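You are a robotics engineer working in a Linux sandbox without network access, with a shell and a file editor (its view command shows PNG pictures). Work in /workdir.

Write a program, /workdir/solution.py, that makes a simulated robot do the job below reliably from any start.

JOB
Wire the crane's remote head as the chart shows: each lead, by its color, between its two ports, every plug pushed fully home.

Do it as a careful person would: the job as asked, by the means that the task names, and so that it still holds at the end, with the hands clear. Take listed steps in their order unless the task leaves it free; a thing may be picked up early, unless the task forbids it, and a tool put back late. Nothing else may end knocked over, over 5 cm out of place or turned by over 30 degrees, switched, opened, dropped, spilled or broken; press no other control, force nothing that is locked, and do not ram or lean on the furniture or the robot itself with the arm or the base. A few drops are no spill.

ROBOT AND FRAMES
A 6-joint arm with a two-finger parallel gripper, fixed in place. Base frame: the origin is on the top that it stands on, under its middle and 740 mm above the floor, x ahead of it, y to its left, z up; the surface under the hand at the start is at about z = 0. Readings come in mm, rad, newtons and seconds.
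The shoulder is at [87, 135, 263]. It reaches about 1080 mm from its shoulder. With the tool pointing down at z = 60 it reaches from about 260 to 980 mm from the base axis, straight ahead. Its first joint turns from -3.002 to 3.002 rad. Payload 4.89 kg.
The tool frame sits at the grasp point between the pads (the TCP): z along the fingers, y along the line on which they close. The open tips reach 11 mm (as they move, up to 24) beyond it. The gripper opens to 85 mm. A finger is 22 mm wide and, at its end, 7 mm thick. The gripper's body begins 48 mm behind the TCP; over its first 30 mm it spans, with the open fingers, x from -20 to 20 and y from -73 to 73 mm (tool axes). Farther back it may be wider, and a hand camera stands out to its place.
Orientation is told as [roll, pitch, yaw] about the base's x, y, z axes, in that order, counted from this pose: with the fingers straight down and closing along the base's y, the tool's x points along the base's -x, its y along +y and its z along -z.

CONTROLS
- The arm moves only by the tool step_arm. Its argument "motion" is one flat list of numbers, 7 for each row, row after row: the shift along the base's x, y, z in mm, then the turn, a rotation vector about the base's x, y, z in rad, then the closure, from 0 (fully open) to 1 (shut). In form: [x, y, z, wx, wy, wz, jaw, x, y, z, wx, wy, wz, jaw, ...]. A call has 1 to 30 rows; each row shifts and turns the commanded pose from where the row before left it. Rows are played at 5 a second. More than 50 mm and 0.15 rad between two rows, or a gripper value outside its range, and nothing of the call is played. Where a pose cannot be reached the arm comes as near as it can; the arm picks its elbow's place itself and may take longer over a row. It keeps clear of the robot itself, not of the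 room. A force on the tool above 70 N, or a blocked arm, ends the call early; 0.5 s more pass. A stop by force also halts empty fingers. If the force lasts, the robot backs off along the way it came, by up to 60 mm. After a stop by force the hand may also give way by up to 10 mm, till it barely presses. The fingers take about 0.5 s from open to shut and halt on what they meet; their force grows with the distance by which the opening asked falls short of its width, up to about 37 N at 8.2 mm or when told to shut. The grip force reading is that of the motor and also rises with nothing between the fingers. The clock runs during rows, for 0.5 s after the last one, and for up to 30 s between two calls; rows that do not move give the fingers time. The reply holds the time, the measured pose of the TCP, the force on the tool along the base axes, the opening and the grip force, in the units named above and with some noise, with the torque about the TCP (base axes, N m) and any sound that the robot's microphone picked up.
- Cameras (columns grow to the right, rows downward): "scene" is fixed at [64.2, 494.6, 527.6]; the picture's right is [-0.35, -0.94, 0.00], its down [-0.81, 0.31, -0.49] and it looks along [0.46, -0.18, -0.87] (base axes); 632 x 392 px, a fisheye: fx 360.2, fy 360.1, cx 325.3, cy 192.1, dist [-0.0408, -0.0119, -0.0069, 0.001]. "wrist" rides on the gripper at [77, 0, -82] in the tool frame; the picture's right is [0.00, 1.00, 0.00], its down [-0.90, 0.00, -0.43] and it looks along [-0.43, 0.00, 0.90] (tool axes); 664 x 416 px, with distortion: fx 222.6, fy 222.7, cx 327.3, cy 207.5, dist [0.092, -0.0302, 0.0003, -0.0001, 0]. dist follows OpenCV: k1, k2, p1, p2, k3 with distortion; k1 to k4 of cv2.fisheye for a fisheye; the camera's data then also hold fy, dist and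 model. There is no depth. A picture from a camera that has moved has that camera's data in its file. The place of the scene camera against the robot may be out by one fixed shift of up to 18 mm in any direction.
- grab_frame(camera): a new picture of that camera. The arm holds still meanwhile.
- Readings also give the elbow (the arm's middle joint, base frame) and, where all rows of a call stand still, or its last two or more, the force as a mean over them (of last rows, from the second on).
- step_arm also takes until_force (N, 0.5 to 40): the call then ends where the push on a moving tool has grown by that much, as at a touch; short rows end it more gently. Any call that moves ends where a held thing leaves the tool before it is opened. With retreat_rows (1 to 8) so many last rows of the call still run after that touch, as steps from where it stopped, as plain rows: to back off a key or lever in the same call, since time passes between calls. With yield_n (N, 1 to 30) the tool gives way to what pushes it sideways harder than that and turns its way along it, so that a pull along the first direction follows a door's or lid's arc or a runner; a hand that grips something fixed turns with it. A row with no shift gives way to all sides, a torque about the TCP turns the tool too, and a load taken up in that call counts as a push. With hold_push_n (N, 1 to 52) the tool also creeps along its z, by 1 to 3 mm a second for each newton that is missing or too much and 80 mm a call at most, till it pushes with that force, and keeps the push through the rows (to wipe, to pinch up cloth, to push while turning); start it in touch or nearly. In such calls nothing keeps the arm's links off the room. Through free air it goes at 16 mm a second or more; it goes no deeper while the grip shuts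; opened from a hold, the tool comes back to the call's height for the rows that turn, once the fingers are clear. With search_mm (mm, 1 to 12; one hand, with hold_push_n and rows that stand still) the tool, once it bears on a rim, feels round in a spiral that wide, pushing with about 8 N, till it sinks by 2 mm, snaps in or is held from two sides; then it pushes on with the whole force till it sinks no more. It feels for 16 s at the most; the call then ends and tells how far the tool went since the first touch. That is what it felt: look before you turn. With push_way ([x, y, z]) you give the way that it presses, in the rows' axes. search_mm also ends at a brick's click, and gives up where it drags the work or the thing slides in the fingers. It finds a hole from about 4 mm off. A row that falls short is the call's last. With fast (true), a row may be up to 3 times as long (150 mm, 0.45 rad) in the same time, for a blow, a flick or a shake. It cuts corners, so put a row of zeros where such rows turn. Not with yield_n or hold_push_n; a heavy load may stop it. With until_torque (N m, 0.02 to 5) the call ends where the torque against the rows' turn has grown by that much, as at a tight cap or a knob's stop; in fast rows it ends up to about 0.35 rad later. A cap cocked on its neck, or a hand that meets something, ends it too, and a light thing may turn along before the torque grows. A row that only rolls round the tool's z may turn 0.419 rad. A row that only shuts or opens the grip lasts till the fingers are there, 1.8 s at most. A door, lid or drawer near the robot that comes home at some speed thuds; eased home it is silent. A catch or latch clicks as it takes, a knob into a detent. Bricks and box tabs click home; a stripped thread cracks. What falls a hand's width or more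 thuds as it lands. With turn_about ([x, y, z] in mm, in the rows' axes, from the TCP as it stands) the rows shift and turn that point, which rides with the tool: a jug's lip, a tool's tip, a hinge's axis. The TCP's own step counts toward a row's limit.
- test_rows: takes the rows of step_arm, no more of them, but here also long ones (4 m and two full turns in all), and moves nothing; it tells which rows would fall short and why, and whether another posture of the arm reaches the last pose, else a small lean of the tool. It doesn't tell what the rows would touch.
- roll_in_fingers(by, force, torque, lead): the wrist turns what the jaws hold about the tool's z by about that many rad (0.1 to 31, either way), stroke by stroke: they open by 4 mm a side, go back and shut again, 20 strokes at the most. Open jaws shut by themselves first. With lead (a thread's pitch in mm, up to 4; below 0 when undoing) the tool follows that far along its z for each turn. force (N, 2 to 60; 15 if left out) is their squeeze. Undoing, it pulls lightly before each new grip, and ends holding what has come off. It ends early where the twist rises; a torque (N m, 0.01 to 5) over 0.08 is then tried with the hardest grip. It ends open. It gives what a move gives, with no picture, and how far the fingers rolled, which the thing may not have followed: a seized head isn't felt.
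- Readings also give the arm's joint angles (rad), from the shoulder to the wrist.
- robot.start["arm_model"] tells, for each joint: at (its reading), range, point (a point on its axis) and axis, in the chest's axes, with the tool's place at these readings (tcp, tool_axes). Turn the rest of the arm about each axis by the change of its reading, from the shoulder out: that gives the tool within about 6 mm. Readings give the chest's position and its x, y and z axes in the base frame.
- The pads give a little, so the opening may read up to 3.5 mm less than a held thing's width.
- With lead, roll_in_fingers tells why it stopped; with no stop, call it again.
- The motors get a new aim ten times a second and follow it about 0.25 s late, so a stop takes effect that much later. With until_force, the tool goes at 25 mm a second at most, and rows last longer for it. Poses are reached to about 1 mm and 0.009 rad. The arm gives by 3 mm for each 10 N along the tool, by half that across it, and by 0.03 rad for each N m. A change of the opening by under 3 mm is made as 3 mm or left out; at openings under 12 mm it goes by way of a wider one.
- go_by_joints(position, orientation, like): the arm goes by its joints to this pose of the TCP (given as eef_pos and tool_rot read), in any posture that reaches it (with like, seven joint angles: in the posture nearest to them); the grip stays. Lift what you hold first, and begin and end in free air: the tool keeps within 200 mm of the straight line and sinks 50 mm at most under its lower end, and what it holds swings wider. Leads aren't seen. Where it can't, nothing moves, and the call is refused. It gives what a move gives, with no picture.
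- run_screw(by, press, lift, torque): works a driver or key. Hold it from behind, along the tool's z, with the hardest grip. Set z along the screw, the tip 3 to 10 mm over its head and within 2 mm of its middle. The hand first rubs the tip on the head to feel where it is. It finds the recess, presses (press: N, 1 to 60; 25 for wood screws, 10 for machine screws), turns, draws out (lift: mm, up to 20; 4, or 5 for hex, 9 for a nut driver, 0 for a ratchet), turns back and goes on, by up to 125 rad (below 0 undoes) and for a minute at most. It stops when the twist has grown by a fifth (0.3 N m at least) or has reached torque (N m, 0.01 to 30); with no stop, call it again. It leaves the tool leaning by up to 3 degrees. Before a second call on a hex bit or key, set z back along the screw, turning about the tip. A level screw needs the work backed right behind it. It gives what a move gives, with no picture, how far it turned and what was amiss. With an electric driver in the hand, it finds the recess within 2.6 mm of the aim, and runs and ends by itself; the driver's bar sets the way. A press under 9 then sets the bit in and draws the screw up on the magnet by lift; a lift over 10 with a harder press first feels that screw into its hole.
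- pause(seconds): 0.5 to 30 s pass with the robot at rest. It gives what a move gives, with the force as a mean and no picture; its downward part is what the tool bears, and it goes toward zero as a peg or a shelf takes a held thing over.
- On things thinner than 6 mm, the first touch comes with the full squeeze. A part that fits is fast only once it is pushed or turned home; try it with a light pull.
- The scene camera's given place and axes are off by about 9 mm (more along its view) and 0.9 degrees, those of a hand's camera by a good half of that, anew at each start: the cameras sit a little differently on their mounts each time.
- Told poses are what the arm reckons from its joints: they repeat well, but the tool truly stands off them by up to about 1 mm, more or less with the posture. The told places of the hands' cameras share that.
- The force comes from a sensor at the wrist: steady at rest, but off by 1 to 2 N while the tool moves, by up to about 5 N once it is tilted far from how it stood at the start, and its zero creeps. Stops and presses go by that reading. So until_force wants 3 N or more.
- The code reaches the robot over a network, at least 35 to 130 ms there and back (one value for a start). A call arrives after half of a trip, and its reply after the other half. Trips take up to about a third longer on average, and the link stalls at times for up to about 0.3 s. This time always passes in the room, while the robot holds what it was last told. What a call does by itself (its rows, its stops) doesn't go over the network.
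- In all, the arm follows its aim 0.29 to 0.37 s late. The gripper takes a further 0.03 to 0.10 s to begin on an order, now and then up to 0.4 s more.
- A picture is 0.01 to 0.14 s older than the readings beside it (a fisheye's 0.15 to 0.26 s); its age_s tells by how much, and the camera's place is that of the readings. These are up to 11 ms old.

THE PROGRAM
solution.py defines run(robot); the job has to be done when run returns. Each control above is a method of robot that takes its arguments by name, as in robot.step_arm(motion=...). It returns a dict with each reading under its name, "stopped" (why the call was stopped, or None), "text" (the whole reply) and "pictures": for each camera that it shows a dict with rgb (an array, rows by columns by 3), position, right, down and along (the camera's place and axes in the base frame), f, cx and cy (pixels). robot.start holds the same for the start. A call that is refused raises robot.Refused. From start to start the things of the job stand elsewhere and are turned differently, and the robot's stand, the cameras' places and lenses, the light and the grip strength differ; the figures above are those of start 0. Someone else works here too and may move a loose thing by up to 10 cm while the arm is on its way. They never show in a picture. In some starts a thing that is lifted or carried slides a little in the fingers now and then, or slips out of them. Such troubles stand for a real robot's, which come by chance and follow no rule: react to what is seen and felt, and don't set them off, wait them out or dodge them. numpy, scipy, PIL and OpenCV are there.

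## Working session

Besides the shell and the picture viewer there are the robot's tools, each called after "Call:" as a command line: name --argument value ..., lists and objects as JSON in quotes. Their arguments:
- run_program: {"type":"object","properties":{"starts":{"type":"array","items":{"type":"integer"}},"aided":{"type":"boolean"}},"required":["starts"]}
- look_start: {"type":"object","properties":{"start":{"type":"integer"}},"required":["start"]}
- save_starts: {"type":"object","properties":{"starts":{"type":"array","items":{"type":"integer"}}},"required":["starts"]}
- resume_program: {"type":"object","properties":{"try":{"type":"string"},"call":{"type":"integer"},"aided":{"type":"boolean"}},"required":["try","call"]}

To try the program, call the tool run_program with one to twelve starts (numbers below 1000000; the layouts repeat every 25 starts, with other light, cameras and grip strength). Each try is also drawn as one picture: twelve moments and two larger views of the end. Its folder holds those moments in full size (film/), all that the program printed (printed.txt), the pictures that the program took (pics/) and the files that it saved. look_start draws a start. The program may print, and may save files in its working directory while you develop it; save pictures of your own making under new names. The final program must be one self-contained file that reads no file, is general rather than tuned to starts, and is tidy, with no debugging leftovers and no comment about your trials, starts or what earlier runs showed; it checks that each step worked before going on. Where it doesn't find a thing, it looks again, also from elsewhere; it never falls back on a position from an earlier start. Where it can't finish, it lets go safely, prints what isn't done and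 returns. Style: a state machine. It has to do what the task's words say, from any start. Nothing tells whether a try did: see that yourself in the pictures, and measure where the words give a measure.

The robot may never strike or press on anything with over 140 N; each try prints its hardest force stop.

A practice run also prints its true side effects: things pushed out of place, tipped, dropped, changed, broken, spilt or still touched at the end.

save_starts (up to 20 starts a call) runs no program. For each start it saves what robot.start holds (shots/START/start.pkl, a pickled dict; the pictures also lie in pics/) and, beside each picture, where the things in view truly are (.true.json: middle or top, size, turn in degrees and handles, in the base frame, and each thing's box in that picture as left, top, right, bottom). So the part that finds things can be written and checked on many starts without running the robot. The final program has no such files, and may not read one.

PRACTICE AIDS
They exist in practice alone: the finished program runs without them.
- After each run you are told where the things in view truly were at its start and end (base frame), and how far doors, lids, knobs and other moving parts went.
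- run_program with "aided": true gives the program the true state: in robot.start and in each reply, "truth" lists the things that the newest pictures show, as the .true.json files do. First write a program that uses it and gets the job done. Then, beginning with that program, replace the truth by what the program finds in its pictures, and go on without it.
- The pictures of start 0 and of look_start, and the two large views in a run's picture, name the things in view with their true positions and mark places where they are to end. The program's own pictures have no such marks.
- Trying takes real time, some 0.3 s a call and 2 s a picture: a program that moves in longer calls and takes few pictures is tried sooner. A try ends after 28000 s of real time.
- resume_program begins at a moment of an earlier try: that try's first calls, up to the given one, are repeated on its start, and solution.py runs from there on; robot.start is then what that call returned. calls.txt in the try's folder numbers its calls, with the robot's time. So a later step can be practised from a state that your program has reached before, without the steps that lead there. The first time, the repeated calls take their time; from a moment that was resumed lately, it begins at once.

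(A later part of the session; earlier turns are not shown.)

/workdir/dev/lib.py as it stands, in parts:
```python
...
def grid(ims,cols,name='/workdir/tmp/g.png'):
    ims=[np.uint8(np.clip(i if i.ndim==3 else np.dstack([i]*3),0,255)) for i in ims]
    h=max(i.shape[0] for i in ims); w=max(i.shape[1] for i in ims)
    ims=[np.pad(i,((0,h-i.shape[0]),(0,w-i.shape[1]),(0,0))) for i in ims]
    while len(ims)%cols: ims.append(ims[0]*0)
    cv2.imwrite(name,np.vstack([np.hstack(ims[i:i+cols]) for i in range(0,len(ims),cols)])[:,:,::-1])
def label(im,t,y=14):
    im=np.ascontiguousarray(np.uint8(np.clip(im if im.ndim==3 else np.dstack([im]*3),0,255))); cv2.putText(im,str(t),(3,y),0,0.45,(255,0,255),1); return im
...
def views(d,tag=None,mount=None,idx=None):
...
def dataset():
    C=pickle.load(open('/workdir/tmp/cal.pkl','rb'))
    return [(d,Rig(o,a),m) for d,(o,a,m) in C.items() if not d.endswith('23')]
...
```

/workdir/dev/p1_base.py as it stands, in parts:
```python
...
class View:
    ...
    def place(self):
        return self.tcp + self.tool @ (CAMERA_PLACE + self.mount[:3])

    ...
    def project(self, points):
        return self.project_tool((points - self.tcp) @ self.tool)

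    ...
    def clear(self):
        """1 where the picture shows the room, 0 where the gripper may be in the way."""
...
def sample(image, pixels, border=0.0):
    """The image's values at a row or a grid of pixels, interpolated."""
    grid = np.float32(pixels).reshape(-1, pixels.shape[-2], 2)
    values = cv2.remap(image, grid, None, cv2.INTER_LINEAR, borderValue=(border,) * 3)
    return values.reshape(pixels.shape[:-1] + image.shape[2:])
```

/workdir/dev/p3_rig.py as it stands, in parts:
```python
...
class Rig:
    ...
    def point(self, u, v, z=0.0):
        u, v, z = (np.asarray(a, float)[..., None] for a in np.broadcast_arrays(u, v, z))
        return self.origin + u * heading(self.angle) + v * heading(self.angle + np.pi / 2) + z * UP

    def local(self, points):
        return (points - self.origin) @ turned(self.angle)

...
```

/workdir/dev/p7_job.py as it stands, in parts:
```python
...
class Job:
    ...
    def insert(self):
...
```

```bash
cd /workdir && cat dev/p7_job.py dev/lib.py dev/drive.py
```

```text
# ---------------------------------------------------------------- the job

LOOKOUTS = [[((520, 0, 520), 70, 0), ((520, 0, 520), 0, 10), ((520, 0, 520), -80, 25), ((450, -30, 520), -120, 25)],
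            [((400, 300, 560), 60, 10), ((600, 150, 560), 0, 10), ((600, -200, 560), -30, 10), ((350, -400, 560), -90, 10)]]
ROW_VIEWS = [(70, 140, 140, 0, 50), (-110, 140, 140, 0, 50), (-290, 140, 140, 0, 50)]  # u, v, z, turn and lean
PORT_VIEWS = [(-270, 70, 110, -35, 45), (-230, 70, 110, 40, 45), (-200, 130, 120, 85, 5), (-110, 45, 125, 0, 10),
              (-40, 130, 120, -85, 5), (10, 70, 110, -40, 45), (20, 70, 110, 35, 45)]
SEARCH_SPOTS = [(-290, 130), (-110, 150), (70, 130), (-200, 280), (0, 280), (-430, 130), (210, 130), (-400, 300), (160, 300)]
ORDER = ("red", "white", "green", "blue")
MOST_TRIES = 14
SURE_MATCH, LEAST_MATCH = 0.68, 0.5
CARRY_HEIGHT = 68.0


class State(Enum):
    FIND_DEVICES = auto()
    MEASURE_PORTS = auto()
    FIND_PLUG = auto()
    INSPECT = auto()
    GRASP = auto()
    MOVE_ASIDE = auto()
    ROLL_OVER = auto()
    CARRY = auto()
    INSERT = auto()
    PUT_BACK = auto()
    CHECK_PORT = auto()
    CHECK_ALL = auto()
    FINISH = auto()
    END = auto()


class Job:
    """The state machine: each state is the method of its name, which gives the next state."""

    def __init__(self, robot):
        self.arm = Arm(robot)
        self.rig = None
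        self.seated = set()
        self.tries, self.misses = Counter(), Counter()
        self.last_seen = {}
        self.surveys, self.close_ups = [], []
        self.mistaken = []
        self.plug = self.port = self.in_way_of = self.chosen = self.held = self.aside = None

    def step(self, state):
        return getattr(self, state.name.lower())()

    # ---- getting about

    @property
    def outward(self):
        return heading(self.rig.inward + np.pi)

    def travel(self, place, angles, **options):
        """Goes to a pose, by way of open air where the straight way comes near the devices."""
        arm, rig = self.arm, self.rig
        opening = max(arm.opening, FULL_OPENING * (1 - arm.closure))
        ends = [np.r_[arm.aim, arm.angles], np.r_[place, np.pad(angles, (0, 3 - len(angles)))]]
        room = min(8, *(clearance(rig, end[:3], end[3:], opening) - 0.5 for end in ends))
        for distance in (0, 60, 100, 140, 190, 260):
            vias = [end + np.r_[max(0, distance - rig.local(end[:3])[1]) * self.outward, 0, 0, 0] for end in ends]
            way = [ends[0], *vias, ends[1]]
            poses = np.concatenate([np.linspace(one, other, 12) for one, other in zip(way, way[1:])])
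            if all(clearance(rig, pose[:3], pose[3:], opening) > room for pose in poses):
                break
        return all(arm.move(goal[:3], goal[3:], **options) for before, goal in zip(way, way[1:])
                   if np.abs(goal - before).max() > 1e-6)

    def survey_from(self, eye, yaw, lean):
        """Takes a picture from as near that place as the hand can safely go."""
        angles = (self.arm.yaw_near(yaw, eye) if abs(yaw - self.arm.free_yaw(eye)) > WRIST_RANGE else yaw, lean)
        place = eye - turned(*angles) @ TOOL_DOWN @ CAMERA_PLACE
        self.arm.closure = 0.0
        for _ in range(80):
            if clearance(self.rig, place, angles, FULL_OPENING) > 10:
                break
            place = place + 3 * self.outward + 3 * UP * (place[2] < DEVICE_TOP + 25)
        self.travel(place, angles)
        return Survey(self.arm.look(), self.rig)

    def survey_over(self, u, v, height):
        eye = self.rig.point(u, v, height)
        return self.survey_from(eye, self.arm.yaw_near(self.rig.inward + np.pi, eye), np.radians(-15))

    def rise(self, height=90.0):
        self.arm.shift(max(0.0, height - self.arm.place[2]) * UP, step=20)

    # ---- the devices

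    def find_devices(self):
        arm = self.arm
        self.tries["devices"] += 1
        if self.tries["devices"] > 4:
            self.rig = None
            return State.FINISH
        self.rise(520)
        views = []
        for place, yaw, lean in LOOKOUTS[1 - self.tries["devices"] % 2]:
            arm.move(place, np.radians([yaw, lean]))
            views.append(arm.look())
        rig, score = find_rig(views)
        if score < 0.35:
            return State.FIND_DEVICES
        views = []
        for place in (rig.point(-160, 220, 500), rig.point(20, 220, 330)):
            arm.move(place, (arm.yaw_near(rig.inward, place), np.radians(20)))
            views.append(arm.look())
        self.rig, score = find_rig(views)
        return State.MEASURE_PORTS if score > 0.35 else State.FIND_DEVICES

    def measure_ports(self):
        arm, views = self.arm, []
        for poses, margins in ((ROW_VIEWS, (40, 12)), (PORT_VIEWS, (10, 4))):
            for u, v, z, turn, lean in poses:
                place = self.rig.point(u, v, z)
                arm.move(place, (arm.yaw_near(self.rig.inward, place) + np.radians(turn), np.radians(lean)))
                views.append(arm.look())
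            for margin in margins:
                self.rig, seen = fit_rig(views, self.rig, arm.mount, margin)
            if len(set(seen)) < 5:
                arm.mount[:] = 0
                arm.shift(100 * self.outward)
                return State.FIND_DEVICES
        return State.FIND_PLUG

    def is_seated(self, port, survey):
        expected = seated_plug(self.rig, port)
        found = refine(expected, [survey], (3, 3, 0, 0.05, 0))
        return found.match > LEAST_MATCH and np.linalg.norm(found.centre - expected.centre) < 6

    def looks_seated(self, port):
        """Looks down along the front at the port, from one side and, if need be, from the other."""
        side = 70 * np.sign(-110 - port.u)
        return any(self.is_seated(port, self.survey_over(port.u + offset, 25, 200)) for offset in (side, -side))

    def check_port(self):
        self.rise(110)
        if self.looks_seated(self.port):
            self.seated.add(self.port)
        return State.FIND_PLUG

    def check_all(self):
        surveys = [self.survey_over(u, 25, 200) for u in (-320, -130, 90)]
        loose = {port for port in self.seated
                 if not any(self.is_seated(port, survey) for survey in best_surveys(seated_plug(self.rig, port), surveys, 1))
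                 and not self.looks_seated(port)}
        self.seated -= loose
        return State.FIND_PLUG if loose else State.FINISH

    # ---- finding a plug

    def open_ports(self, colour):
        return [port for port in PORTS if port.colour == colour and port not in self.seated]

    def loose_plugs(self, colour, least=SURE_MATCH):
        return [plug for plug in find_plugs(colour, self.surveys, self.rig) if plug.match > least
                and all(other.colour != colour or np.linalg.norm(plug.centre - other.centre) > 10 for other in self.mistaken)
                ][:len(self.open_ports(colour))]

    def search(self, colour):
        """Looks from more and more places, until the lead's loose plugs are all found."""
        ports = self.open_ports(colour)
        near = self.last_seen.get(colour, (ports[0].u, 150))
        spots = sorted(SEARCH_SPOTS, key=lambda spot: np.hypot(*np.subtract(spot, near)))
        for u, v in [(near[0], max(near[1], 90))] + spots:
            if len(plugs := self.loose_plugs(colour)) == len(ports):
                return plugs
            self.surveys.append(self.survey_over(u, v, 260))
        return self.loose_plugs(colour, LEAST_MATCH)

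    def choose_lead(self, colours):
        """The lead whose loop would cover the fewest plugs of other leads, and those plugs."""
        self.surveys = [self.survey_over(u, v, 260) for u, v in
                        sorted(SEARCH_SPOTS[:3], key=lambda spot: abs(spot[0] - self.rig.local(self.arm.place)[0]))]
        plugs = [plug for colour in colours for plug in self.loose_plugs(colour)]
        self.last_seen.update((plug.colour, self.rig.local(plug.centre)[:2]) for plug in plugs)
        in_way = {colour: [plug for plug in plugs if plug.colour != colour and in_loop(self.rig, colour, plug.centre)]
                  for colour in colours}
        return min(in_way.items(), key=lambda item: len(item[1]))

    def find_plug(self):
        colours = [colour for colour in ORDER if self.open_ports(colour) and self.tries[colour] < MOST_TRIES]
        if not colours:
            return State.CHECK_ALL
        self.surveys, self.in_way_of = [], None
        colours = [colour for colour in colours if self.tries[colour]][:1] or colours
        colour, in_way = self.choose_lead(colours) if len(colours) > 1 else (colours[0], [])
        if in_way and self.tries["clearing"] < MOST_TRIES / 2:
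            self.tries["clearing"] += 1
            self.plug, self.in_way_of = max(in_way, key=lambda plug: self.rig.local(plug.centre)[1]), colour
            return State.INSPECT
        self.tries[colour] += 1
        plugs = self.search(colour)
        if not plugs:
            self.tries[colour] += 3
            self.mistaken = []
            return State.FIND_PLUG
        self.plug, *others = sorted(plugs, key=lambda plug: self.rig.local(plug.centre)[1])
        on_right = others and (others[0].centre - self.plug.centre) @ self.plug.axes[:, 1] > 0
        self.port = self.open_ports(colour)[-1 if on_right else 0]
        self.last_seen[colour] = self.rig.local(self.plug.centre)[:2]
        if others:
            self.last_seen[colour] = self.rig.local(others[0].centre)[:2]
        return State.INSPECT

    # ---- taking a plug

    def swing(self):
        """The turn that points the plug at its port and leaves the lead as a plain loop."""
        mates = [port for port in self.seated if port.colour == self.port.colour]
        bias = sum(np.sign(self.port.u - mate.u) for mate in mates) * np.radians(60)
        return wrap(self.rig.inward - self.plug.yaw + bias) - bias

    def best_grasp(self, options, surveys, then):
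        """The best grasp that the arm can make and follow by the poses then(grasp), and by how much it fouls."""
        options = sorted(((grasp, drawback + 120 * self.misses[grasp.kind]) for grasp, drawback in options),
                         key=lambda option: option[1])
        barred = []
        while True:
            cost, best, fouling = np.inf, None, np.inf
            for grasp, drawback in options:
                if (drawback < cost and tuple(grasp.angles) not in barred
                        and clearance(self.rig, grasp.place, grasp.angles, grasp.opening, self.seated) > 2.5
                        and all(clearance(self.rig, *pose, grasp.plug.section[0]) > -1 for pose in then(grasp))):
                    fouls = grasp.fouling(surveys)
                    if drawback + max(0, fouls - 60) < cost:
                        cost, best, fouling = drawback + max(0, fouls - 60), grasp, fouls
            if not best or self.arm.reaches((best.place + 55 * UP, best.angles), (best.place, best.angles), *then(best)):
                return best, fouling
            barred.append(tuple(best.angles))

    def way_to_port(self, grasp):
        hold = (grasp.plug.centre - grasp.place) @ turned(*grasp.angles), grasp.angles
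        return [self.holding_pose(hold, 70, CARRY_HEIGHT), self.holding_pose(hold, 0)]

    def inspect(self):
        """Looks at the plug from both sides and plans the grasp: to plug it in or else to move it aside."""
        plug, yaw = self.plug, self.arm.yaw_near(self.plug.yaw, self.plug.centre)
        options = []
        if not self.in_way_of:
            options = list(plugging_grasps(plug, self.swing(), seated_plug(self.rig, self.port).centre))
        yaw = options[0][0].yaw if options else yaw
        self.close_ups = [self.survey_from(plug.centre + turned(yaw) @ [-10, side, 160], yaw, np.radians(-8))
                          for side in (65, -65)]
        found = plug_at(plug.colour, plug.centre, self.close_ups)
        if not found or found.match < LEAST_MATCH + 0.05:
            self.mistaken.append(plug)
            return State.FIND_PLUG
        self.plug, self.aside, fouling = found.flat(), None, np.inf
        if options:
            options = plugging_grasps(self.plug, self.swing(), seated_plug(self.rig, self.port).centre)
            self.chosen, fouling = self.best_grasp(options, self.close_ups, self.way_to_port)
        if fouling > 250:
            self.chosen, _ = self.best_grasp(moving_grasps(self.plug), self.close_ups, lambda grasp: [])
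            self.aside = self.chosen and self.clear_spot(self.chosen)
        return State.GRASP if self.chosen else State.FIND_PLUG

    def clear_spot(self, grasp):
        """A place near the plug with room for the fingers and the hand, and in no lead's way."""
        plug, rig = grasp.plug, self.rig
        area = np.stack(np.meshgrid(np.arange(-18, 31, 3), np.arange(-30, 31, 3), [-4]), -1).reshape(-1, 3) @ plug.axes.T
        anchors = [seated_plug(rig, port).centre for port in self.seated if port.colour == plug.colour]
        loops = {port.colour for port in self.seated if port.colour != plug.colour} | {self.in_way_of} - {None}

        def drawback(way):
            spot = plug.centre + way
            v = rig.local(spot)[1]
            return (3 * covered(spot + area, self.surveys + self.close_ups).sum()
                    + np.linalg.norm(way) - 0.4 * way @ plug.axes[:, 0]
                    + 10 * max(0, 90 - v) + 2 * max(0, v - 260)
                    + sum(10 * max(0, np.linalg.norm(spot - anchor) - 240) for anchor in anchors)
                    + sum(300 * in_loop(rig, colour, spot - 20 * self.outward) for colour in loops)
                    + 1000 * (clearance(rig, grasp.place + way, grasp.angles, grasp.opening, self.seated) < 5))

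        return plug.centre + min((distance * heading(turn) for distance in (30, 45, 60, 80, 100, 125, 150, 180)
                                  for turn in np.arange(20) * np.pi / 10), key=drawback)

    def grasp(self):
        arm, grasp = self.arm, self.chosen
        arm.closure = 1 - grasp.opening / FULL_OPENING
        self.misses[grasp.kind] += 1
        if not (self.travel(grasp.place + 60 * UP, grasp.angles)
                and arm.move(grasp.place + 25 * UP, step=15, until_force=6)):
            return self.let_go()
        survey = Survey(arm.look(), self.rig)
        plug = refine(grasp.plug, [survey], (2, 2, 0, 0.05, 0))
        if plug.match < LEAST_MATCH or np.linalg.norm(plug.centre - grasp.plug.centre) > 5:
            self.rise()
            return State.FIND_PLUG
        self.plug = plug = refine(grasp.plug, self.close_ups + [survey], (2, 2, 0, 0.05, 0))
        self.chosen = grasp = replace(grasp, plug=plug, yaw=grasp.yaw + wrap(plug.yaw - grasp.plug.yaw))
        arm.move(grasp.place + 14 * UP, grasp.angles)
        arm.move(grasp.place, step=3, until_force=6)
        arm.set_opening(0)
        width, height = BODIES[plug.colour]
        self.held = (plug.centre - arm.place) @ arm.axes * [1, 0, 1], arm.measured_angles()
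< truncated 49 characters > + 4 and height - 1 < arm.opening < width + 1.5
        if not (well_held or self.aside is not None and arm.opening > 3):
            return self.let_go()
        self.misses[grasp.kind] -= 1
        if self.aside is not None:
            return State.MOVE_ASIDE
        return State.CARRY if arm.opening >= (width + height) / 2 or width == height else State.ROLL_OVER

    def let_go(self):
        self.last_seen[self.plug.colour] = self.rig.local(self.arm.place)[:2]
        self.arm.set_opening(self.chosen.opening)
        self.rise(110)
        return State.FIND_PLUG

    def move_aside(self):
        arm = self.arm
        way = (self.aside - self.plug.centre) * [1, 1, 0]
        arm.shift(18 * UP + 3 * self.outward, step=6)
        arm.shift(way, step=10, until_force=8)
        arm.shift(-17.5 * UP, step=3, until_force=6)
        return self.let_go()

    def roll_over(self, side=1):
        """Tips the held plug over its long edge, by a quarter turn."""
        arm, grasp = self.arm, self.chosen
        width = arm.opening
        arm.shift(25 * UP, step=8)
        angles = (grasp.yaw, grasp.lean, side * np.radians(52))
        axes = turned(*angles)
        tip = np.r_[grasp.tip[:2], 1.0 + np.abs(axes[2, :2]) @ [FINGER_WIDTH / 2, width / 2 + FINGER_THICKNESS]]
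        place = tip + finger_reach(width) * axes[:, 2]
        arm.move(place + 12 * UP, angles, turn=0.1)
        arm.move(place, step=3, until_force=6)
        arm.closure = 1 - (width + 8) / FULL_OPENING
        arm.shift(4 * side * axes[:, 1])
        arm.shift(35 * axes[:, 2], step=5)
        self.rise(110)
        arm.move(arm.aim, (grasp.yaw, grasp.lean))
        return State.FIND_PLUG

    # ---- plugging in

    def holds(self):
        return abs(self.arm.opening - BODIES[self.port.colour][0]) < 2.5

    def holding_pose(self, hold, gap, height=PORT_HEIGHT):
        """The hand's pose that brings a plug, held so, before its port, gap short of home."""
        offset, (yaw, lean, _) = hold
        centre = seated_plug(self.rig, self.port, gap).centre + (height - PORT_HEIGHT) * UP
        yaw += self.swing()
        angles = (yaw + wrap(2 * (self.rig.inward - yaw)) / 2, lean, 0.0)
        return centre - turned(*angles) @ offset, angles

    def held_centre(self):
        return self.arm.place + self.arm.axes @ self.held[0]

    def gap(self):
        """How far the held plug is from home."""
        return self.rig.local(self.held_centre())[1] - BODY_LENGTH / 2

    def carry(self):
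        arm = self.arm
        arm.shift((CARRY_HEIGHT - self.plug.centre[2]) * UP, step=15)
        if self.holds() and self.travel(*self.holding_pose(self.held, 70, CARRY_HEIGHT), step=20) and self.holds():
            arm.look()
            arm.move(*self.holding_pose(self.held, NOSES[self.port.colour][0] + 14, PORT_HEIGHT + 14), step=15)
            if self.holds():
                return State.INSERT
        return State.PUT_BACK

    def push_home(self, rest):
        """Pushes on in short steps till the plug has snapped in and is home; False if it is stopped before."""
        arm, snapped = self.arm, False
        for _ in range(14):
            before = self.gap()
            arm.play([np.r_[-2.5 * self.outward, 0, 0, 0], np.zeros(6), np.zeros(6)])
            snapped |= arm.tells("snap")
            push = (arm.force - rest) @ self.outward
            on_rim = before - self.gap() < 0.55 and self.at_rim()
            if push > 32 or push > 9 and (snapped or on_rim) or self.gap() < -5:
                break
        return snapped

    def at_rim(self):
        return self.gap() > NOSES[self.port.colour][0] - 2.8

    def insert(self):
        arm, gap = self.arm, NOSES[self.port.colour][0] + 4
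        arm.move(*self.holding_pose(self.held, gap), step=10)
        arm.shift(seated_plug(self.rig, self.port, gap).centre - self.held_centre())
        if self.port.colour == "white":
            arm.set_opening(BODIES["white"][0] - 5)
        rest = arm.force
        home = self.push_home(rest)
        if not home and self.at_rim():
            arm.move(arm.place + self.outward)
            arm.play(np.zeros((3, 6)), hold_push_n=10, search_mm=5, push_way=(-self.outward).tolist())
            arm.aim = arm.place
            home = arm.tells("snap") or self.push_home(rest)
        if not home:
            arm.move(arm.place + 25 * self.outward, step=6)
            return State.PUT_BACK
        arm.shift(self.outward * ((arm.force - rest) @ self.outward - 3) / 2.7)
        arm.set_opening(BODIES[self.port.colour][0] + 14)
        return State.CHECK_PORT

    def put_back(self):
        """Lays what the fingers still hold back where it was taken."""
        arm, grasp = self.arm, self.chosen
        if arm.opening > 2:
            arm.closure = 1.0
            self.rise(grasp.place[2] + CARRY_HEIGHT - 7)
            self.travel(grasp.place + (CARRY_HEIGHT - 7) * UP, grasp.angles, step=20)
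            arm.move(grasp.place + UP, step=5, until_force=6)
        return self.let_go()

    def finish(self):
        self.arm.set_opening(FULL_OPENING)
        if self.rig:
            u, v, z = self.rig.local(self.arm.place)
            self.arm.move(self.rig.point(u, max(v, 180), max(z, 220)), (self.arm.angles[0], 0.0))
        missing = [f"{port.colour} plug in {port}" for port in PORTS if port not in self.seated]
        print("Not done: " + ", ".join(missing) if missing else "All eight plugs are home.")
        return State.END


def run(robot):
    job, state = Job(robot), State.FIND_DEVICES
    while state is not State.END:
        state = job.step(state)
import glob,os,pickle,sys
for _f in sorted(glob.glob('/workdir/dev/p[0-9]*.py')):
    exec(compile(open(_f).read(),_f,'exec'))
def oldviews(d):
    out=[]
    for f in sorted(glob.glob(f'{d}/e*.pkl'),key=lambda f:int(f.split('/e')[-1][:-4])):
        o=pickle.load(open(f,'rb'))
        if 'wrist' in o['pictures']:
            v=View(o['pictures']['wrist'],o['reading']['eef_pos'],o['reading']['grip_width'],np.zeros(6)); v.truth=o.get('truth'); out.append(v)
    return out
def grid(ims,cols,name='/workdir/tmp/g.png'):
    ims=[np.uint8(np.clip(i if i.ndim==3 else np.dstack([i]*3),0,255)) for i in ims]
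    h=max(i.shape[0] for i in ims); w=max(i.shape[1] for i in ims)
    ims=[np.pad(i,((0,h-i.shape[0]),(0,w-i.shape[1]),(0,0))) for i in ims]
    while len(ims)%cols: ims.append(ims[0]*0)
    cv2.imwrite(name,np.vstack([np.hstack(ims[i:i+cols]) for i in range(0,len(ims),cols)])[:,:,::-1])
def label(im,t,y=14):
    im=np.ascontiguousarray(np.uint8(np.clip(im if im.ndim==3 else np.dstack([im]*3),0,255))); cv2.putText(im,str(t),(3,y),0,0.45,(255,0,255),1); return im
class Rec:
    """dev wrapper: logs each picture's readings and truth"""
    def __init__(s,robot):
        s.r=robot; s.start=robot.start; s.Refused=robot.Refused; s.last=robot.start; s.meta=[]; s.tag=''; s.truth=robot.start.get('truth'); s.calls=0; s.mount=np.zeros(6); s.log=open('moves.txt','w')
    def step_arm(s,**k):
        o=s.r.step_arm(**k); s.last=o; s.calls+=1
        ex=[l for l in o['text'].split('\n') if l.startswith(('heard','the tool went','mean force','out of reach'))]
        print(s.calls,s.tag,'t',o['time'],len(k['motion'])//7,{a:b for a,b in k.items() if a!='motion'},o['eef_pos'],o['tool_rot'],'F',o['contact_force'],'w',o['grip_width'],o['grip_force'],'q7',o['joint angles'][-1],(o['stopped'] or '')[:90],ex,file=s.log,flush=True)
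        return o
    def __getattr__(s,n):
        f=getattr(s.r,n)
        def g(**k):
            s.calls+=1; o=f(**k); print(s.calls,n,o['text'][:150].replace('\n',' '),file=s.log,flush=True); return o
        return g
    def grab_frame(s,camera):
        o=s.r.grab_frame(camera=camera); s.calls+=1
        s.truth=o.get('truth')
        if camera=='wrist':
            s.meta.append(dict(tag=s.tag,tcp=s.last['eef_pos'],opening=s.last['grip_width'],truth=s.truth,call=s.calls,mount=np.array(s.mount)))
            pickle.dump(s.meta,open('meta.pkl','wb'))
            print(s.calls,'PIC',len(s.meta)-1,s.tag,file=s.log,flush=True)
        return o
import json
def rundirs(pat):
    return sorted(glob.glob('/workdir/runs/'+pat),key=lambda d:(int(d.split('/')[-1].split('_')[0]),int(''.join(c for c in d.split('start')[-1].split('_')[0] if c.isdigit()))))
def views(d,tag=None,mount=None,idx=None):
    meta=pickle.load(open(d+'/meta.pkl','rb')); fs=sorted(glob.glob(d+'/pics/*_wrist.png'),key=lambda f:int(f.split('/')[-1].split('_')[0]))[-len(meta):]
    out=[]
    for i,(m,f) in enumerate(zip(meta,fs)):
        if tag is not None and not m['tag'].startswith(tag): continue
        if idx is not None and i not in idx: continue
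        p=json.load(open(f[:-4]+'.json')); p['rgb']=cv2.imread(f)[:,:,::-1].copy()
        v=View(p,m['tcp'],m['opening'],m.get('mount',np.zeros(6)) if mount is None else mount); v.truth=m['truth']; v.tag=m['tag']; v.file=f; v.told=np.array(p['position']); v.i=i; out.append(v)
    return out
def showmaps(maps,table=None):
    im=np.zeros(maps['red'].shape+(3,))
    for c,k in (('red',(255,0,0)),('green',(0,220,0)),('blue',(40,70,255)),('white',(255,255,255))): im+=maps[c][...,None]*k
    if table is not None: im=im*(0.35+0.65*table[...,None])+(1-table[...,None])*[40,0,40]
    return im
def dataset():
    C=pickle.load(open('/workdir/tmp/cal.pkl','rb'))
    return [(d,Rig(o,a),m) for d,(o,a,m) in C.items() if not d.endswith('23')]
def trueplugs(truth,colour=None):
    out=[]
    for t in truth or []:
        if t['name'].endswith('plug') and (colour is None or t['name'].startswith(colour)):
            c=t['name'].split()[0]; y=np.radians(t['yaw']+90); p=np.radians(t['tilt']-90)
            out.append(Plug(c,np.array(t['centre'])-turned(y,p)[:,0]*NOSES[c][0]/2,y,p))
    return out
def drawplug(im,view,p,col=(255,0,255),k=1,off=(0,0)):
    for part in p.outlines():
        cv2.polylines(im,[np.int32(cv2.convexHull(np.float32((view.project(part)-off+.5)*k-.5))*16)],True,col,1,cv2.LINE_AA,4)
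"""dev driver: runs the Job with logging against the truth"""
from dev.lib import *
import dev.lib as L, time, traceback
D=np.radians
def fmt(x,n=1): return '('+','.join(('%.'+str(n)+'f')%v for v in np.atleast_1d(x))+')'
class DevJob(Job):
    def __init__(s,r):
        super().__init__(r); s.r=r; r.mount=s.arm.mount; s.out=open('log.txt','w'); s.brief=[]
    def log(s,*a): print(*a,file=s.out,flush=True)
    def near(s,col,pt):
        T=trueplugs(s.r.truth,col)
        return min(T,key=lambda q:np.linalg.norm(q.centre-pt)) if T else None
    def desc(s,p):
        t='%s %s hd%.0f m%.2f%s'%(p.colour,fmt(s.rig.local(p.centre),0),np.degrees(wrap(p.yaw-s.rig.inward)),p.match,' SIDE' if p.on_side else '')
        q=s.near(p.colour,p.centre)
        if q: t+=' err%s dy%.1f tp%.0f'%(fmt((p.centre-q.centre)@q.axes),np.degrees(wrap(p.yaw-q.yaw)),np.degrees(q.pitch))
        return t
    def is_seated(s,port,survey):
        e=seated_plug(s.rig,port); f=refine(e,[survey],(3,3,0,.05,0)); ok=super().is_seated(port,survey)
        q=s.near(port.colour,e.centre)
        s.log('   seated?',port,ok,'m%.2f'%f.match,fmt(s.rig.local(f.centre)-s.rig.local(e.centre)),'true',q and fmt(s.rig.local(q.centre)-s.rig.local(e.centre)))
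        return ok
    def best_grasp(s,*o):
        g,f=super().best_grasp(*o)
        if g: s.log('   grasp lean%.0f roll%.0f back%.0f lift%.1f op%.0f swing%.0f foul%.0f clr%.0f'%(np.degrees(g.lean),np.degrees(g.roll),g.back,g.lift,g.opening,np.degrees(s.swing()) if not s.in_way_of else 0,f,clearance(s.rig,g.place,g.angles,g.opening,s.seated)))
        else: s.log('   no grasp')
        return g,f
    def push_home(s,rest):
        a=s.arm; P=a.play; T=[]
        def play(rows,**k):
            o=P(rows,**k); F=(a.force-rest)@turned(s.rig.angle); T.append('%.1f:%.0f%s%s'%(s.gap(),F[1],'(%.0f,%.0f)'%(F[0],F[2]) if max(abs(F[0]),abs(F[2]))>4 else '','S' if 'snap' in a.reading['text'] else '')); return o
        a.play=play; o=super().push_home(rest); a.play=P; s.log('   push',' '.join(T),o)
        if not o: s.brief.append('rim')
        return o
    def step(s,state):
        s.r.tag=state.name; c0=s.r.calls; n0=len(s.r.meta); t0=time.process_time()
        nxt=super().step(state); n=state.name; x=''
        if n=='MEASURE_PORTS':
            x='%s %.2f %s'%(fmt(s.rig.origin),np.degrees(s.rig.angle),fmt(s.arm.mount*[1,1,1,1e3,1e3,1e3])); pickle.dump((s.rig.origin,s.rig.angle,s.arm.mount),open('cal.pkl','wb'))
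        if n in('FIND_PLUG','INSPECT') and s.plug and nxt.name!='CHECK_ALL': x=s.desc(s.plug)+' -> %s'%(s.port if not s.in_way_of else 'out of '+s.in_way_of)
        if n=='MOVE_ASIDE': x='to '+fmt(s.rig.local(s.aside),0)
        if n=='GRASP': x='w%.1f'%s.arm.opening+(' held%s'%fmt(s.held[0]) if nxt.name=='CARRY' else '')
        if n=='CARRY' and nxt.name=='INSERT':
            m=s.r.meta[-1]; q=s.near(s.port.colour,np.array(m['tcp']))
            if q:
                ax=turned(*s.holding_pose(s.held,0)[1]); e=(q.centre-m['tcp']-ax@s.held[0])@turned(s.rig.inward)
                x='inhand err%s pitch%.0f yaw%.0f'%(fmt(e),np.degrees(q.pitch),np.degrees(wrap(q.yaw-s.rig.inward)))
        s.log('[%d|%d] %s -> %s'%(c0,n0,n,nxt.name),x,'cpu%.1f'%(time.process_time()-t0))
        pickle.dump(getattr(s,'hist',[])+[dict(call=s.r.calls,next=nxt.name,seated=[PORTS.index(p) for p in s.seated])],open('hist.pkl','wb')); s.hist=pickle.load(open('hist.pkl','rb'))
        usual={'FIND_DEVICES':'MEASURE_PORTS','MEASURE_PORTS':'FIND_PLUG','FIND_PLUG':'INSPECT CHECK_ALL','INSPECT':'GRASP','GRASP':'CARRY','CARRY':'INSERT','INSERT':'CHECK_PORT','CHECK_ALL':'FINISH','FINISH':'END','PUT_BACK':'FIND_PLUG','MOVE_ASIDE':'FIND_PLUG','ROLL_OVER':'FIND_PLUG','CHECK_PORT':'FIND_PLUG'}
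        if nxt.name not in usual.get(n,nxt.name): s.brief.append('%s>%s'%(n[:5],nxt.name[:4]))
        if n=='FIND_PLUG' and s.in_way_of: s.brief.append('clr')
        if n=='CHECK_PORT': s.brief.append(s.port.colour[0].upper()+('' if s.port in s.seated else '!'))
        return nxt
def drive(robot,resume=None,state='FIND_DEVICES',maxsteps=200,cls=DevJob):
    r=Rec(robot); job=cls(r); state=State[state]; t0=time.time()
    if resume:
        d,call=resume; o,an,m=pickle.load(open('/workdir/runs/'+d+'/cal.pkl','rb')); job.arm.mount[:]=m; job.rig=Rig(o,an); pickle.dump((o,an,m),open('cal.pkl','wb')); r.calls=call
        if os.path.exists('/workdir/runs/'+d+'/hist.pkl'):
            h=[h for h in pickle.load(open('/workdir/runs/'+d+'/hist.pkl','rb')) if h['call']<=call]
            if h: job.seated={PORTS[i] for i in h[-1]['seated']}
    try:
        for _ in range(maxsteps):
            if state is State.END: break
            state=job.step(state)
    except Exception: traceback.print_exc(file=sys.stdout)
    mv=open('moves.txt').read()
    print(' '.join(job.brief),'|',{w:mv.count(w) for w in ('blocked','pop','thud','leaves','left the','slid','out of reach') if w in mv},'| calls',r.calls,'pics',len(r.meta),'t',r.last['time'])
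    return job
```

```bash
cd /workdir && ls runs | tail -40 && ls runs/023_start7 && cat tmp/lg.py && cat tmp/pm.py && cat dev/xa.py dev/xb.py && grep -n "well_held =" dev/p7_job.py
```

```text
012_start16
012_start17
012_start18
012_start19
012_start20
012_start21
012_start22
012_start23
012_start24
013_start0
013_start23
014_start0
015_start0
016_start0
017_start0
018_start0
019_start1
019_start2
019_start3
019_start4
020_start3
021_start0
022_start1
022_start3
022_start4
022_start5
022_start6
022_start8
023_start10
023_start11
023_start12
023_start13
023_start14
023_start15
023_start16
023_start7
023_start9
024_start0
025_start0
026_start0
cal.pkl
calls.txt
film
film.png
hist.pkl
log.txt
meta.pkl
moves.txt
pics
printed.txt
solution.py
import sys,re,glob
d=glob.glob('/workdir/runs/'+sys.argv[1])[0]; lo=int(sys.argv[2]) if len(sys.argv)>2 else 0; hi=int(sys.argv[3]) if len(sys.argv)>3 else 9999; c=0; pend=[]; line=''
for l in open(d+'/log.txt'):
    l=re.sub(r' cpu[\d.]+','',l.rstrip()).replace('controller','ctl').replace(' tp0','').replace('FIND_PLUG','FIND').replace('INSPECT','INSP').replace('CHECK_PORT','CHK').replace('MOVE_ASIDE','MOVE').replace('monitor','mon').replace('VIDEO','VID').replace('battery','bat')
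    m=re.match(r'\[(\d+)\|(\d+)\] (\w+) -> (\w+) ?(.*)',l)
    if not m: pend.append(l.strip().replace('grasp ','').replace(' roll0','').replace('lean','L').replace('back','b').replace('lift','z').replace('swing','sw').replace('foul','f').replace('seated? ','')); continue
    c=int(m.group(1)); s,n,x=m.group(3,4,5)
    if lo<=c<=hi:
        if s=='FIND':
            print(line); line='[%s|%s]'%m.group(1,2)
            if n!='INSP': line+=' '+n
            else: last=x
        elif s=='INSP': line+=' '+x.replace(' -> ','>')+' {'+';'.join(pend)+'}'+('' if n=='GRASP' else ' GIVEUP')
        elif s=='GRASP': line+=' G:'+x.split(' held')[0]+('' if n in('CARRY','MOVE') else '>'+n)
        elif s=='CARRY': line+=' C:'+x.replace('inhand err','').replace('pitch','p').replace('yaw','y')+('' if n=='INSERT' else '>'+n)
        elif s=='INSERT': line+=' I:'+(' '.join(pend[-1].split()[-2:]) if n=='CHK' and len(pend)==1 else ';'.join(pend)+'>'+n)
        elif s=='CHK': line+=' ok' if 'True' in pend[-1] else ' '+';'.join(pend)
        else: line+=' '+s+':'+x+(';'.join(p for p in pend if 'False' in p))
    pend=[]
print(line)
"""pm.py RUN idx-list [maps] : pictures (and maps) of a run"""
import sys
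from dev.lib import *
ims=[]
for spec in sys.argv[2:]:
    r,idx=spec.split(':'); d=rundirs(r)[0]; o,an,m=pickle.load(open(d+'/cal.pkl','rb')); rig=Rig(o,an)
    V=views(d,mount=m,idx=[int(i) for i in idx.split(',')])
    for v in V:
        ims.append(label(v.rgb,f'{r} {v.i} {v.tag}'))
        if sys.argv[1]=='m': S=Survey(v,rig); ims.append(showmaps(S.maps,S.table))
sc=0.75 if len(ims)>9 else 1
grid([cv2.resize(np.uint8(np.clip(i,0,255)),None,fx=sc,fy=sc,interpolation=cv2.INTER_AREA) for i in ims],4 if sc<1 else (2 if len(ims) in(2,4) else 3))
import numpy as np, pickle, time
from scipy.spatial.transform import Rotation as Rot
R0=np.diag([-1.,1,-1]); D=np.radians
def tool(yaw,tilt=0.,roll=0.):
    return Rot.from_euler('z',yaw).as_matrix()@Rot.from_euler('y',-tilt).as_matrix()@Rot.from_euler('x',roll).as_matrix()@R0
def jaw(w): return float(np.clip(1-w/85,0,1))
class A:
    def __init__(s,robot,j=0.):
        s.r=robot; s.up(robot.start); s.jaw=j; s.n=0; s.v=True
    def up(s,o):
        s.o=o; s.p=np.array(o['eef_pos']); s.R=Rot.from_euler('xyz',o['tool_rot']).as_matrix()@R0
    def show(s,tag):
        o=s.o
        ex=[l for l in o["text"].split("\n") if not l.startswith("stopped") and l.split(':')[0] not in ('time','eef_pos','tool_rot','contact_force','moment','grip_width','grip_force','joint angles','elbow','chest position','chest axes',"joints allow a turn about the tool's z of")]
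        if s.v: print(tag,'t',o['time'],o['eef_pos'],o['tool_rot'],'F',o['contact_force'],'M',o['moment'],'w',o['grip_width'],o['grip_force'],(o["stopped"] or "")[:60],ex)
    def rows(s,rows,tag='rows',**k):
        o=s.r.step_arm(motion=[float(x) for r in rows for x in r],**k); s.up(o); s.show(tag); return o
    def go(s,p,R=None,step=40,**k):
        R=s.R if R is None else R
        d=np.array(p)-s.p; w=Rot.from_matrix(R@s.R.T).as_rotvec()
        n=min(30,int(max(np.linalg.norm(d)/step,np.linalg.norm(w)/0.14))+1)
        return s.rows([list(d/n)+list(w/n)+[s.jaw]]*n,'go %s'%np.round(p,1).tolist(),**k)
    def grip(s,j,n=2):
        s.jaw=j; return s.rows([[0]*6+[j]]*n,'grip %.2f'%j)
    def pic(s,cam='wrist'):
        o=s.r.grab_frame(camera=cam); s.n+=1
        o['reading']={k:v for k,v in s.o.items() if k not in('pictures','truth')}
        pickle.dump(o,open(f'e{s.n}.pkl','wb')); s.truth=o.get('truth')
        return o
    def plugs(s,name):
        return [t for t in s.truth if t['name']==name+' plug']
    def pp(s,name):
        for t in s.plugs(name): print('   ',name,t['centre'],t['yaw'],t['tilt'],t['foot_top_z'])
from dev.lib import *
D=np.radians
def setup(r,a):
    V=[]
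    a.move([*a.place[:2],520]); r.tag='look'
    for p,yaw,t in (((520,0,520),70,0),((520,0,520),0,10),((520,0,520),-80,25),((450,-30,520),-120,25)):
        a.move(p,(D(yaw),D(t))); V.append(a.look())
    rig,s=find_rig(V); V=[]
    for u,z in ((-160,500),(20,330)):
        a.move(rig.point(u,220,z),(rig.inward,D(20))); V.append(a.look())
    rig2,s2=find_rig(V); print('coarse',np.round(rig.origin),round(np.degrees(rig.angle)),round(s,2),np.round(rig2.origin),round(np.degrees(rig2.angle)),round(s2,2)); rig=rig2
    r.tag='mid'; V=[]
    for u in (70,-110,-290):
        a.move(rig.point(u,140,140),(rig.inward,D(50))); V.append(a.look())
    rig,p=fit_rig(V,rig,a.mount,40); rig,p=fit_rig(V,rig,a.mount,12); n=len(p)
    r.tag='cal'
    for u,v,z,yaw,lean in ((-270,70,110,-35,45),(-230,70,110,40,45),(-200,130,120,85,5),(-110,45,125,0,10),(-40,130,120,-85,5),(10,70,110,-40,45),(20,70,110,35,45)):
        a.move(rig.point(u,v,z),(rig.inward+D(yaw),D(lean))); V.append(a.look())
    rig,p=fit_rig(V,rig,a.mount,10); rig,p=fit_rig(V,rig,a.mount,4)
    print('rig',n,len(p),[len(s) for v,s in fit_rig.dbg[0]],np.round(rig.origin,1).tolist(),round(np.degrees(rig.angle),2),np.round(a.mount*[1,1,1,1e3,1e3,1e3],1).tolist(),'calls',r.calls)
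    pickle.dump((rig.origin,rig.angle,a.mount),open('cal.pkl','wb')); r.mount=a.mount
    return rig
def load(d,r,a):
    o,an,m=pickle.load(open('/workdir/runs/'+d+'/cal.pkl','rb')); a.mount[:]=m; r.mount=a.mount; pickle.dump((o,an,m),open('cal.pkl','wb')); return Rig(o,an)

NOSE={'red':10,'green':13,'blue':13,'white':9}; WID={'red':13,'green':15,'blue':15,'white':21}; HT={'red':13,'green':14,'blue':14,'white':13}
def tp(r,rig,col,tag=''):
    out=[]
    for t in r.truth:
        if t['name']==col+' plug':
            out.append(t); print('   ',tag,col,np.round(rig.local(np.array(t['centre'])),1).tolist(),'hd',round(np.degrees(wrap(D(t['yaw']+90)-rig.inward))),'tilt',t['tilt'],t['foot_top_z'])
    return out
def say(a,rig,tag):
    o=a.reading; ex=[l for l in o['text'].split('\n') if l.startswith(('heard','the tool went','mean force'))]
    print(tag,np.round(rig.local(a.place),1).tolist(),np.round(np.degrees(a.measured_angles()-[rig.inward,0,0]),1).tolist(),'F',np.round(a.force@turned(rig.angle),1).tolist(),'w',o['grip_width'],(o['stopped'] or '')[:60],ex)
def pick(r,a,rig,t,col,front=False,lean=30,blean=0):
    h=D(t['yaw']+90); c=np.array(t['centre'],float)-heading(h)*NOSE[col]/2; c[2]=HT[col]/2+rig.origin[2]
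    if front: ang=(a.yaw_near(h+np.pi,c),-D(lean),0); low=1.5+11*np.sin(D(lean)); back=-1
    else: ang=(a.yaw_near(h,c),D(blean),0); low=1.5+11*abs(np.sin(D(blean))); back=2 if blean==0 else -1
    zt=-turned(*ang)[:,2]; tip=c-heading(h)*back; tip[2]=low+rig.origin[2]; tcp=tip-24*zt
    a.closure=1-(WID[col]+16)/85
    a.move([*a.aim[:2],max(a.aim[2],110)]); a.move([*tcp[:2],110],ang); a.move(tcp+[0,0,25]); a.move(tcp,step=10,until_force=8)
    a.set_opening(0); say(a,rig,'grasp')
    return (c-a.place)@a.axes, front, ang
def hold_pose(a,rig,g,u,v,z=40):
    off,front,ang=g; p=rig.point(u,v+16,z); y=a.yaw_near(rig.inward+np.pi*front,p); ang=(y,ang[1],0)
    return p-turned(*ang)@off,ang
299:        well_held = arm.place[2] < grasp.place[2] + 4 and height - 1 < arm.opening < width + 1.5
```

View /workdir/start0/pics/000_scene.png

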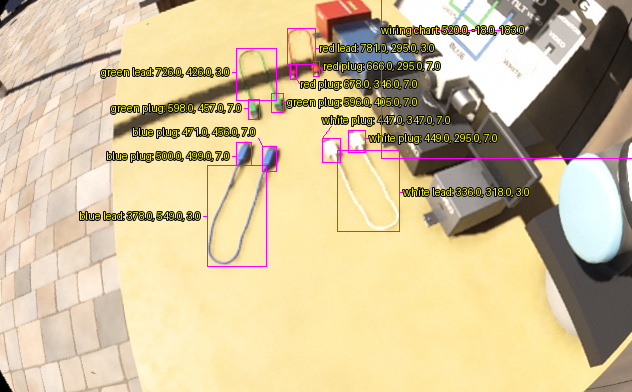

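```bash
cd /workdir && cat > tmp/mos.py <<'EOF'
import sys
from dev.lib import *
def mosaic(V,rig,cell=1.5,ur=(-520,330),vr=(-10,400),z=3):
    u,v=np.meshgrid(np.arange(ur[1],ur[0],-cell),np.arange(vr[0],vr[1],cell))
    P=rig.point(u,v,z); best=np.zeros(u.shape); im=np.zeros(u.shape+(3,))
    for w in V:
        px=w.project(P); ok=sample(w.clear(),px)
        d=np.linalg.norm(P-w.place,axis=-1); sc=ok*(w.place[2]/d**2)*(ok>.99)
        m=sc>best; im[m]=sample(np.float32(w.rgb),px)[m]; best=np.maximum(best,sc)
    return im
if __name__=='__main__':
    want=[int(a) for a in sys.argv[1].split(',')]; ims=[]
    for d,rig,m in dataset():
        n=int(d.split('start')[-1])
        if n in want:
            V=views(d,mount=m); print(n,d,sorted(set(v.tag for v in V)))
            V=[v for v in V if v.tag.startswith('sur')]
            ims.append(label(mosaic(V,rig),n))
    grid(ims,3)
EOF
python - <<'EOF'
import sys; sys.path.insert(0,'/workdir')
from dev.lib import *
for d,rig,m in dataset()[:3]:
    V=views(d,mount=m); print(d,[(v.tag,np.round(rig.local(v.place)).tolist()) for v in V])
print([d.split('/')[-1] for d,_,_ in dataset()])
EOF
```

```text
/workdir/runs/010_start1 [('look', [-617.0, 365.0, 606.0]), ('look', [-689.0, 298.0, 592.0]), ('look', [-796.0, 369.0, 566.0]), ('look', [-755.0, 372.0, 564.0]), ('survey', [-125.0, 320.0, 276.0]), ('survey', [95.0, 312.0, 277.0]), ('survey', [90.0, 172.0, 277.0]), ('survey', [-129.0, 180.0, 276.0]), ('survey', [-349.0, 187.0, 277.0]), ('survey', [-344.0, 328.0, 276.0]), ('mid', [-315.0, 282.0, 132.0]), ('mid', [-125.0, 275.0, 132.0]), ('mid', [65.0, 268.0, 131.0]), ('close', [146.0, 185.0, 100.0]), ('close', [41.0, 189.0, 100.0]), ('close', [-18.0, 191.0, 101.0]), ('close', [-78.0, 193.0, 100.0]), ('close', [-173.0, 196.0, 101.0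]), ('close', [-233.0, 198.0, 101.0]), ('close', [-294.0, 200.0, 101.0]), ('close', [-409.0, 204.0, 100.0]), ('plugA blue plug', [-228.0, 187.0, 182.0]), ('plugB blue plug', [-261.0, 200.0, 149.0]), ('plugA blue plug', [-246.0, 139.0, 181.0]), ('plugB blue plug', [-279.0, 152.0, 149.0]), ('plugA green plug', [-78.0, 251.0, 181.0]), ('plugB green plug', [-103.0, 246.0, 149.0]), ('plugA green plug', [-67.0, 200.0, 182.0]), ('plugB green plug', [-91.0, 193.0, 149.0]), ('plugA red plug', [-130.0, 92.0, 182.0]), ('plugB red plug', [-155.0, 85.0, 149.0]), ('plugA red plug', [-114.0, 43.0, 181.0]), ('plugB red plug', [-138.0, 35.0, 149.0]), ('plugA white plug', [-155.0, 226.0, 182.0]), ('plugB white plug', [-190.0, 232.0, 149.0]), ('plugA white plug', [-165.0, 176.0, 182.0]), ('plugB white plug', [-199.0, 183.0, 149.0]), ('shut', [-200.0, 182.0, 249.0])]
/workdir/runs/011_start2 [('look', [-148.0, -306.0, 606.0]), ('look', [-215.0, -232.0, 590.0]), ('look', [-140.0, -123.0, 564.0]), ('look', [-134.0, -166.0, 564.0]), ('survey', [-120.0, 307.0, 276.0]), ('survey', [100.0, 306.0, 276.0]), ('survey', [102.0, 166.0, 276.0]), ('survey', [-119.0, 167.0, 277.0]), ('survey', [-340.0, 167.0, 276.0]), ('survey', [-340.0, 308.0, 276.0]), ('mid', [-310.0, 261.0, 130.0]), ('mid', [-120.0, 260.0, 130.0]), ('mid', [70.0, 260.0, 129.0]), ('close', [155.0, 180.0, 98.0]), ('close', [50.0, 180.0, 99.0]), ('close', [-10.0, 180.0, 100.0]), ('close', [-70.0, 180.0, 99.0]), ('close', [-165.0, 180.0, 100.0]), ('close', [-225.0, 181.0, 98.0]), ('close', [-285.0, 181.0, 98.0]), ('close', [-400.0, 180.0, 99.0]), ('plugA blue plug', [-262.0, 209.0, 180.0]), ('plugB blue plug', [-297.0, 201.0, 148.0]), ('plugA blue plug', [-243.0, 158.0, 181.0]), ('plugB blue plug', [-277.0, 147.0, 148.0]), ('plugA green plug',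 [-149.0, 217.0, 181.0]), ('plugB green plug', [-172.0, 226.0, 148.0]), ('plugA green plug', [-167.0, 168.0, 181.0]), ('plugB green plug', [-190.0, 177.0, 148.0]), ('plugA red plug', [-24.0, 148.0, 181.0]), ('plugB red plug', [-49.0, 157.0, 148.0]), ('plugA red plug', [-42.0, 99.0, 181.0]), ('plugB red plug', [-67.0, 107.0, 148.0]), ('plugA white plug', [-302.0, 114.0, 181.0]), ('plugB white plug', [-335.0, 129.0, 148.0]), ('plugA white plug', [-331.0, 77.0, 181.0]), ('plugB white plug', [-362.0, 94.0, 149.0]), ('shut', [-362.0, 93.0, 248.0])]
/workdir/runs/011_start3 [('look', [-239.0, 118.0, 600.0]), ('look', [-336.0, 123.0, 585.0]), ('look', [-357.0, 245.0, 559.0]), ('look', [-329.0, 216.0, 560.0]), ('survey', [-129.0, 310.0, 270.0]), ('survey', [91.0, 314.0, 269.0]), ('survey', [94.0, 174.0, 270.0]), ('survey', [-127.0, 171.0, 269.0]), ('survey', [-346.0, 166.0, 269.0]), ('survey', [-349.0, 307.0, 270.0]), ('mid', [-317.0, 257.0, 128.0]), ('mid', [-127.0, 260.0, 128.0]), ('mid', [62.0, 263.0, 126.0]), ('close', [149.0, 185.0, 96.0]), ('close', [43.0, 183.0, 96.0]), ('close', [-16.0, 182.0, 96.0]), ('close', [-76.0, 181.0, 96.0]), ('close', [-172.0, 179.0, 96.0]), ('close', [-231.0, 178.0, 96.0]), ('close', [-292.0, 177.0, 96.0]), ('close', [-407.0, 175.0, 96.0]), ('plugA blue plug', [-269.0, 220.0, 174.0]), ('plugB blue plug', [-302.0, 211.0, 141.0]), ('plugA blue plug', [-254.0, 171.0, 174.0]), ('plugB blue plug', [-289.0, 160.0, 142.0]), ('plugA green plug', [-170.0, 122.0, 174.0]), ('plugB green plug', [-192.0, 135.0, 142.0]), ('plugA green plug', [-196.0, 77.0, 174.0]), ('plugB green plug', [-219.0, 90.0, 141.0]), ('plugA red plug', [-23.0, 167.0, 174.0]), ('plugB red plug', [-48.0, 170.0, 142.0]), ('plugA red plug', [-31.0, 116.0, 174.0]), ('plugB red plug', [-56.0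, 119.0, 141.0]), ('plugA white plug', [-151.0, 232.0, 174.0]), ('plugB white plug', [-184.0, 245.0, 142.0]), ('plugA white plug', [-170.0, 184.0, 174.0]), ('plugB white plug', [-203.0, 197.0, 142.0]), ('shut', [-204.0, 197.0, 241.0])]
['010_start1', '011_start2', '011_start3', '011_start4', '011_start6', '011_start7', '011_start8', '011_start9', '011_start10', '011_start11', '011_start12', '012_start13', '012_start14', '012_start15', '012_start16', '012_start17', '012_start18', '012_start19', '012_start21', '012_start22', '012_start24']
```

```bash
cd /workdir && sed -i 's/cell=1.5,ur=(-520,330),vr=(-10,400)/cell=1.5,ur=(-480,270),vr=(-10,350)/' tmp/mos.py && PYTHONPATH=. python tmp/mos.py 1,2,3,4,6,7,8,9,10,11,12,13 >/dev/null && cp tmp/g.png tmp/g1.png && PYTHONPATH=. python tmp/mos.py 14,15,16,17,18,19,21,22,24 > /dev/null
```

```text
Traceback (most recent call last):
  File "/workdir/tmp/mos.py", line 2, in <module>
    from dev.lib import *
  File "/workdir/dev/lib.py", line 3, in <module>
    exec(compile(open(_f).read(),_f,'exec'))
    ~~~~^^^^^^^^^^^^^^^^^^^^^^^^^^^^^^^^^^^^
  File "/workdir/dev/p1_base.py", line 12, in <module>
    import cv2
ModuleNotFoundError: No module named 'cv2'
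```

View /workdir/tmp/g1.png

```text
The path /workdir/tmp/g1.png does not exist. Please provide a valid path.
```

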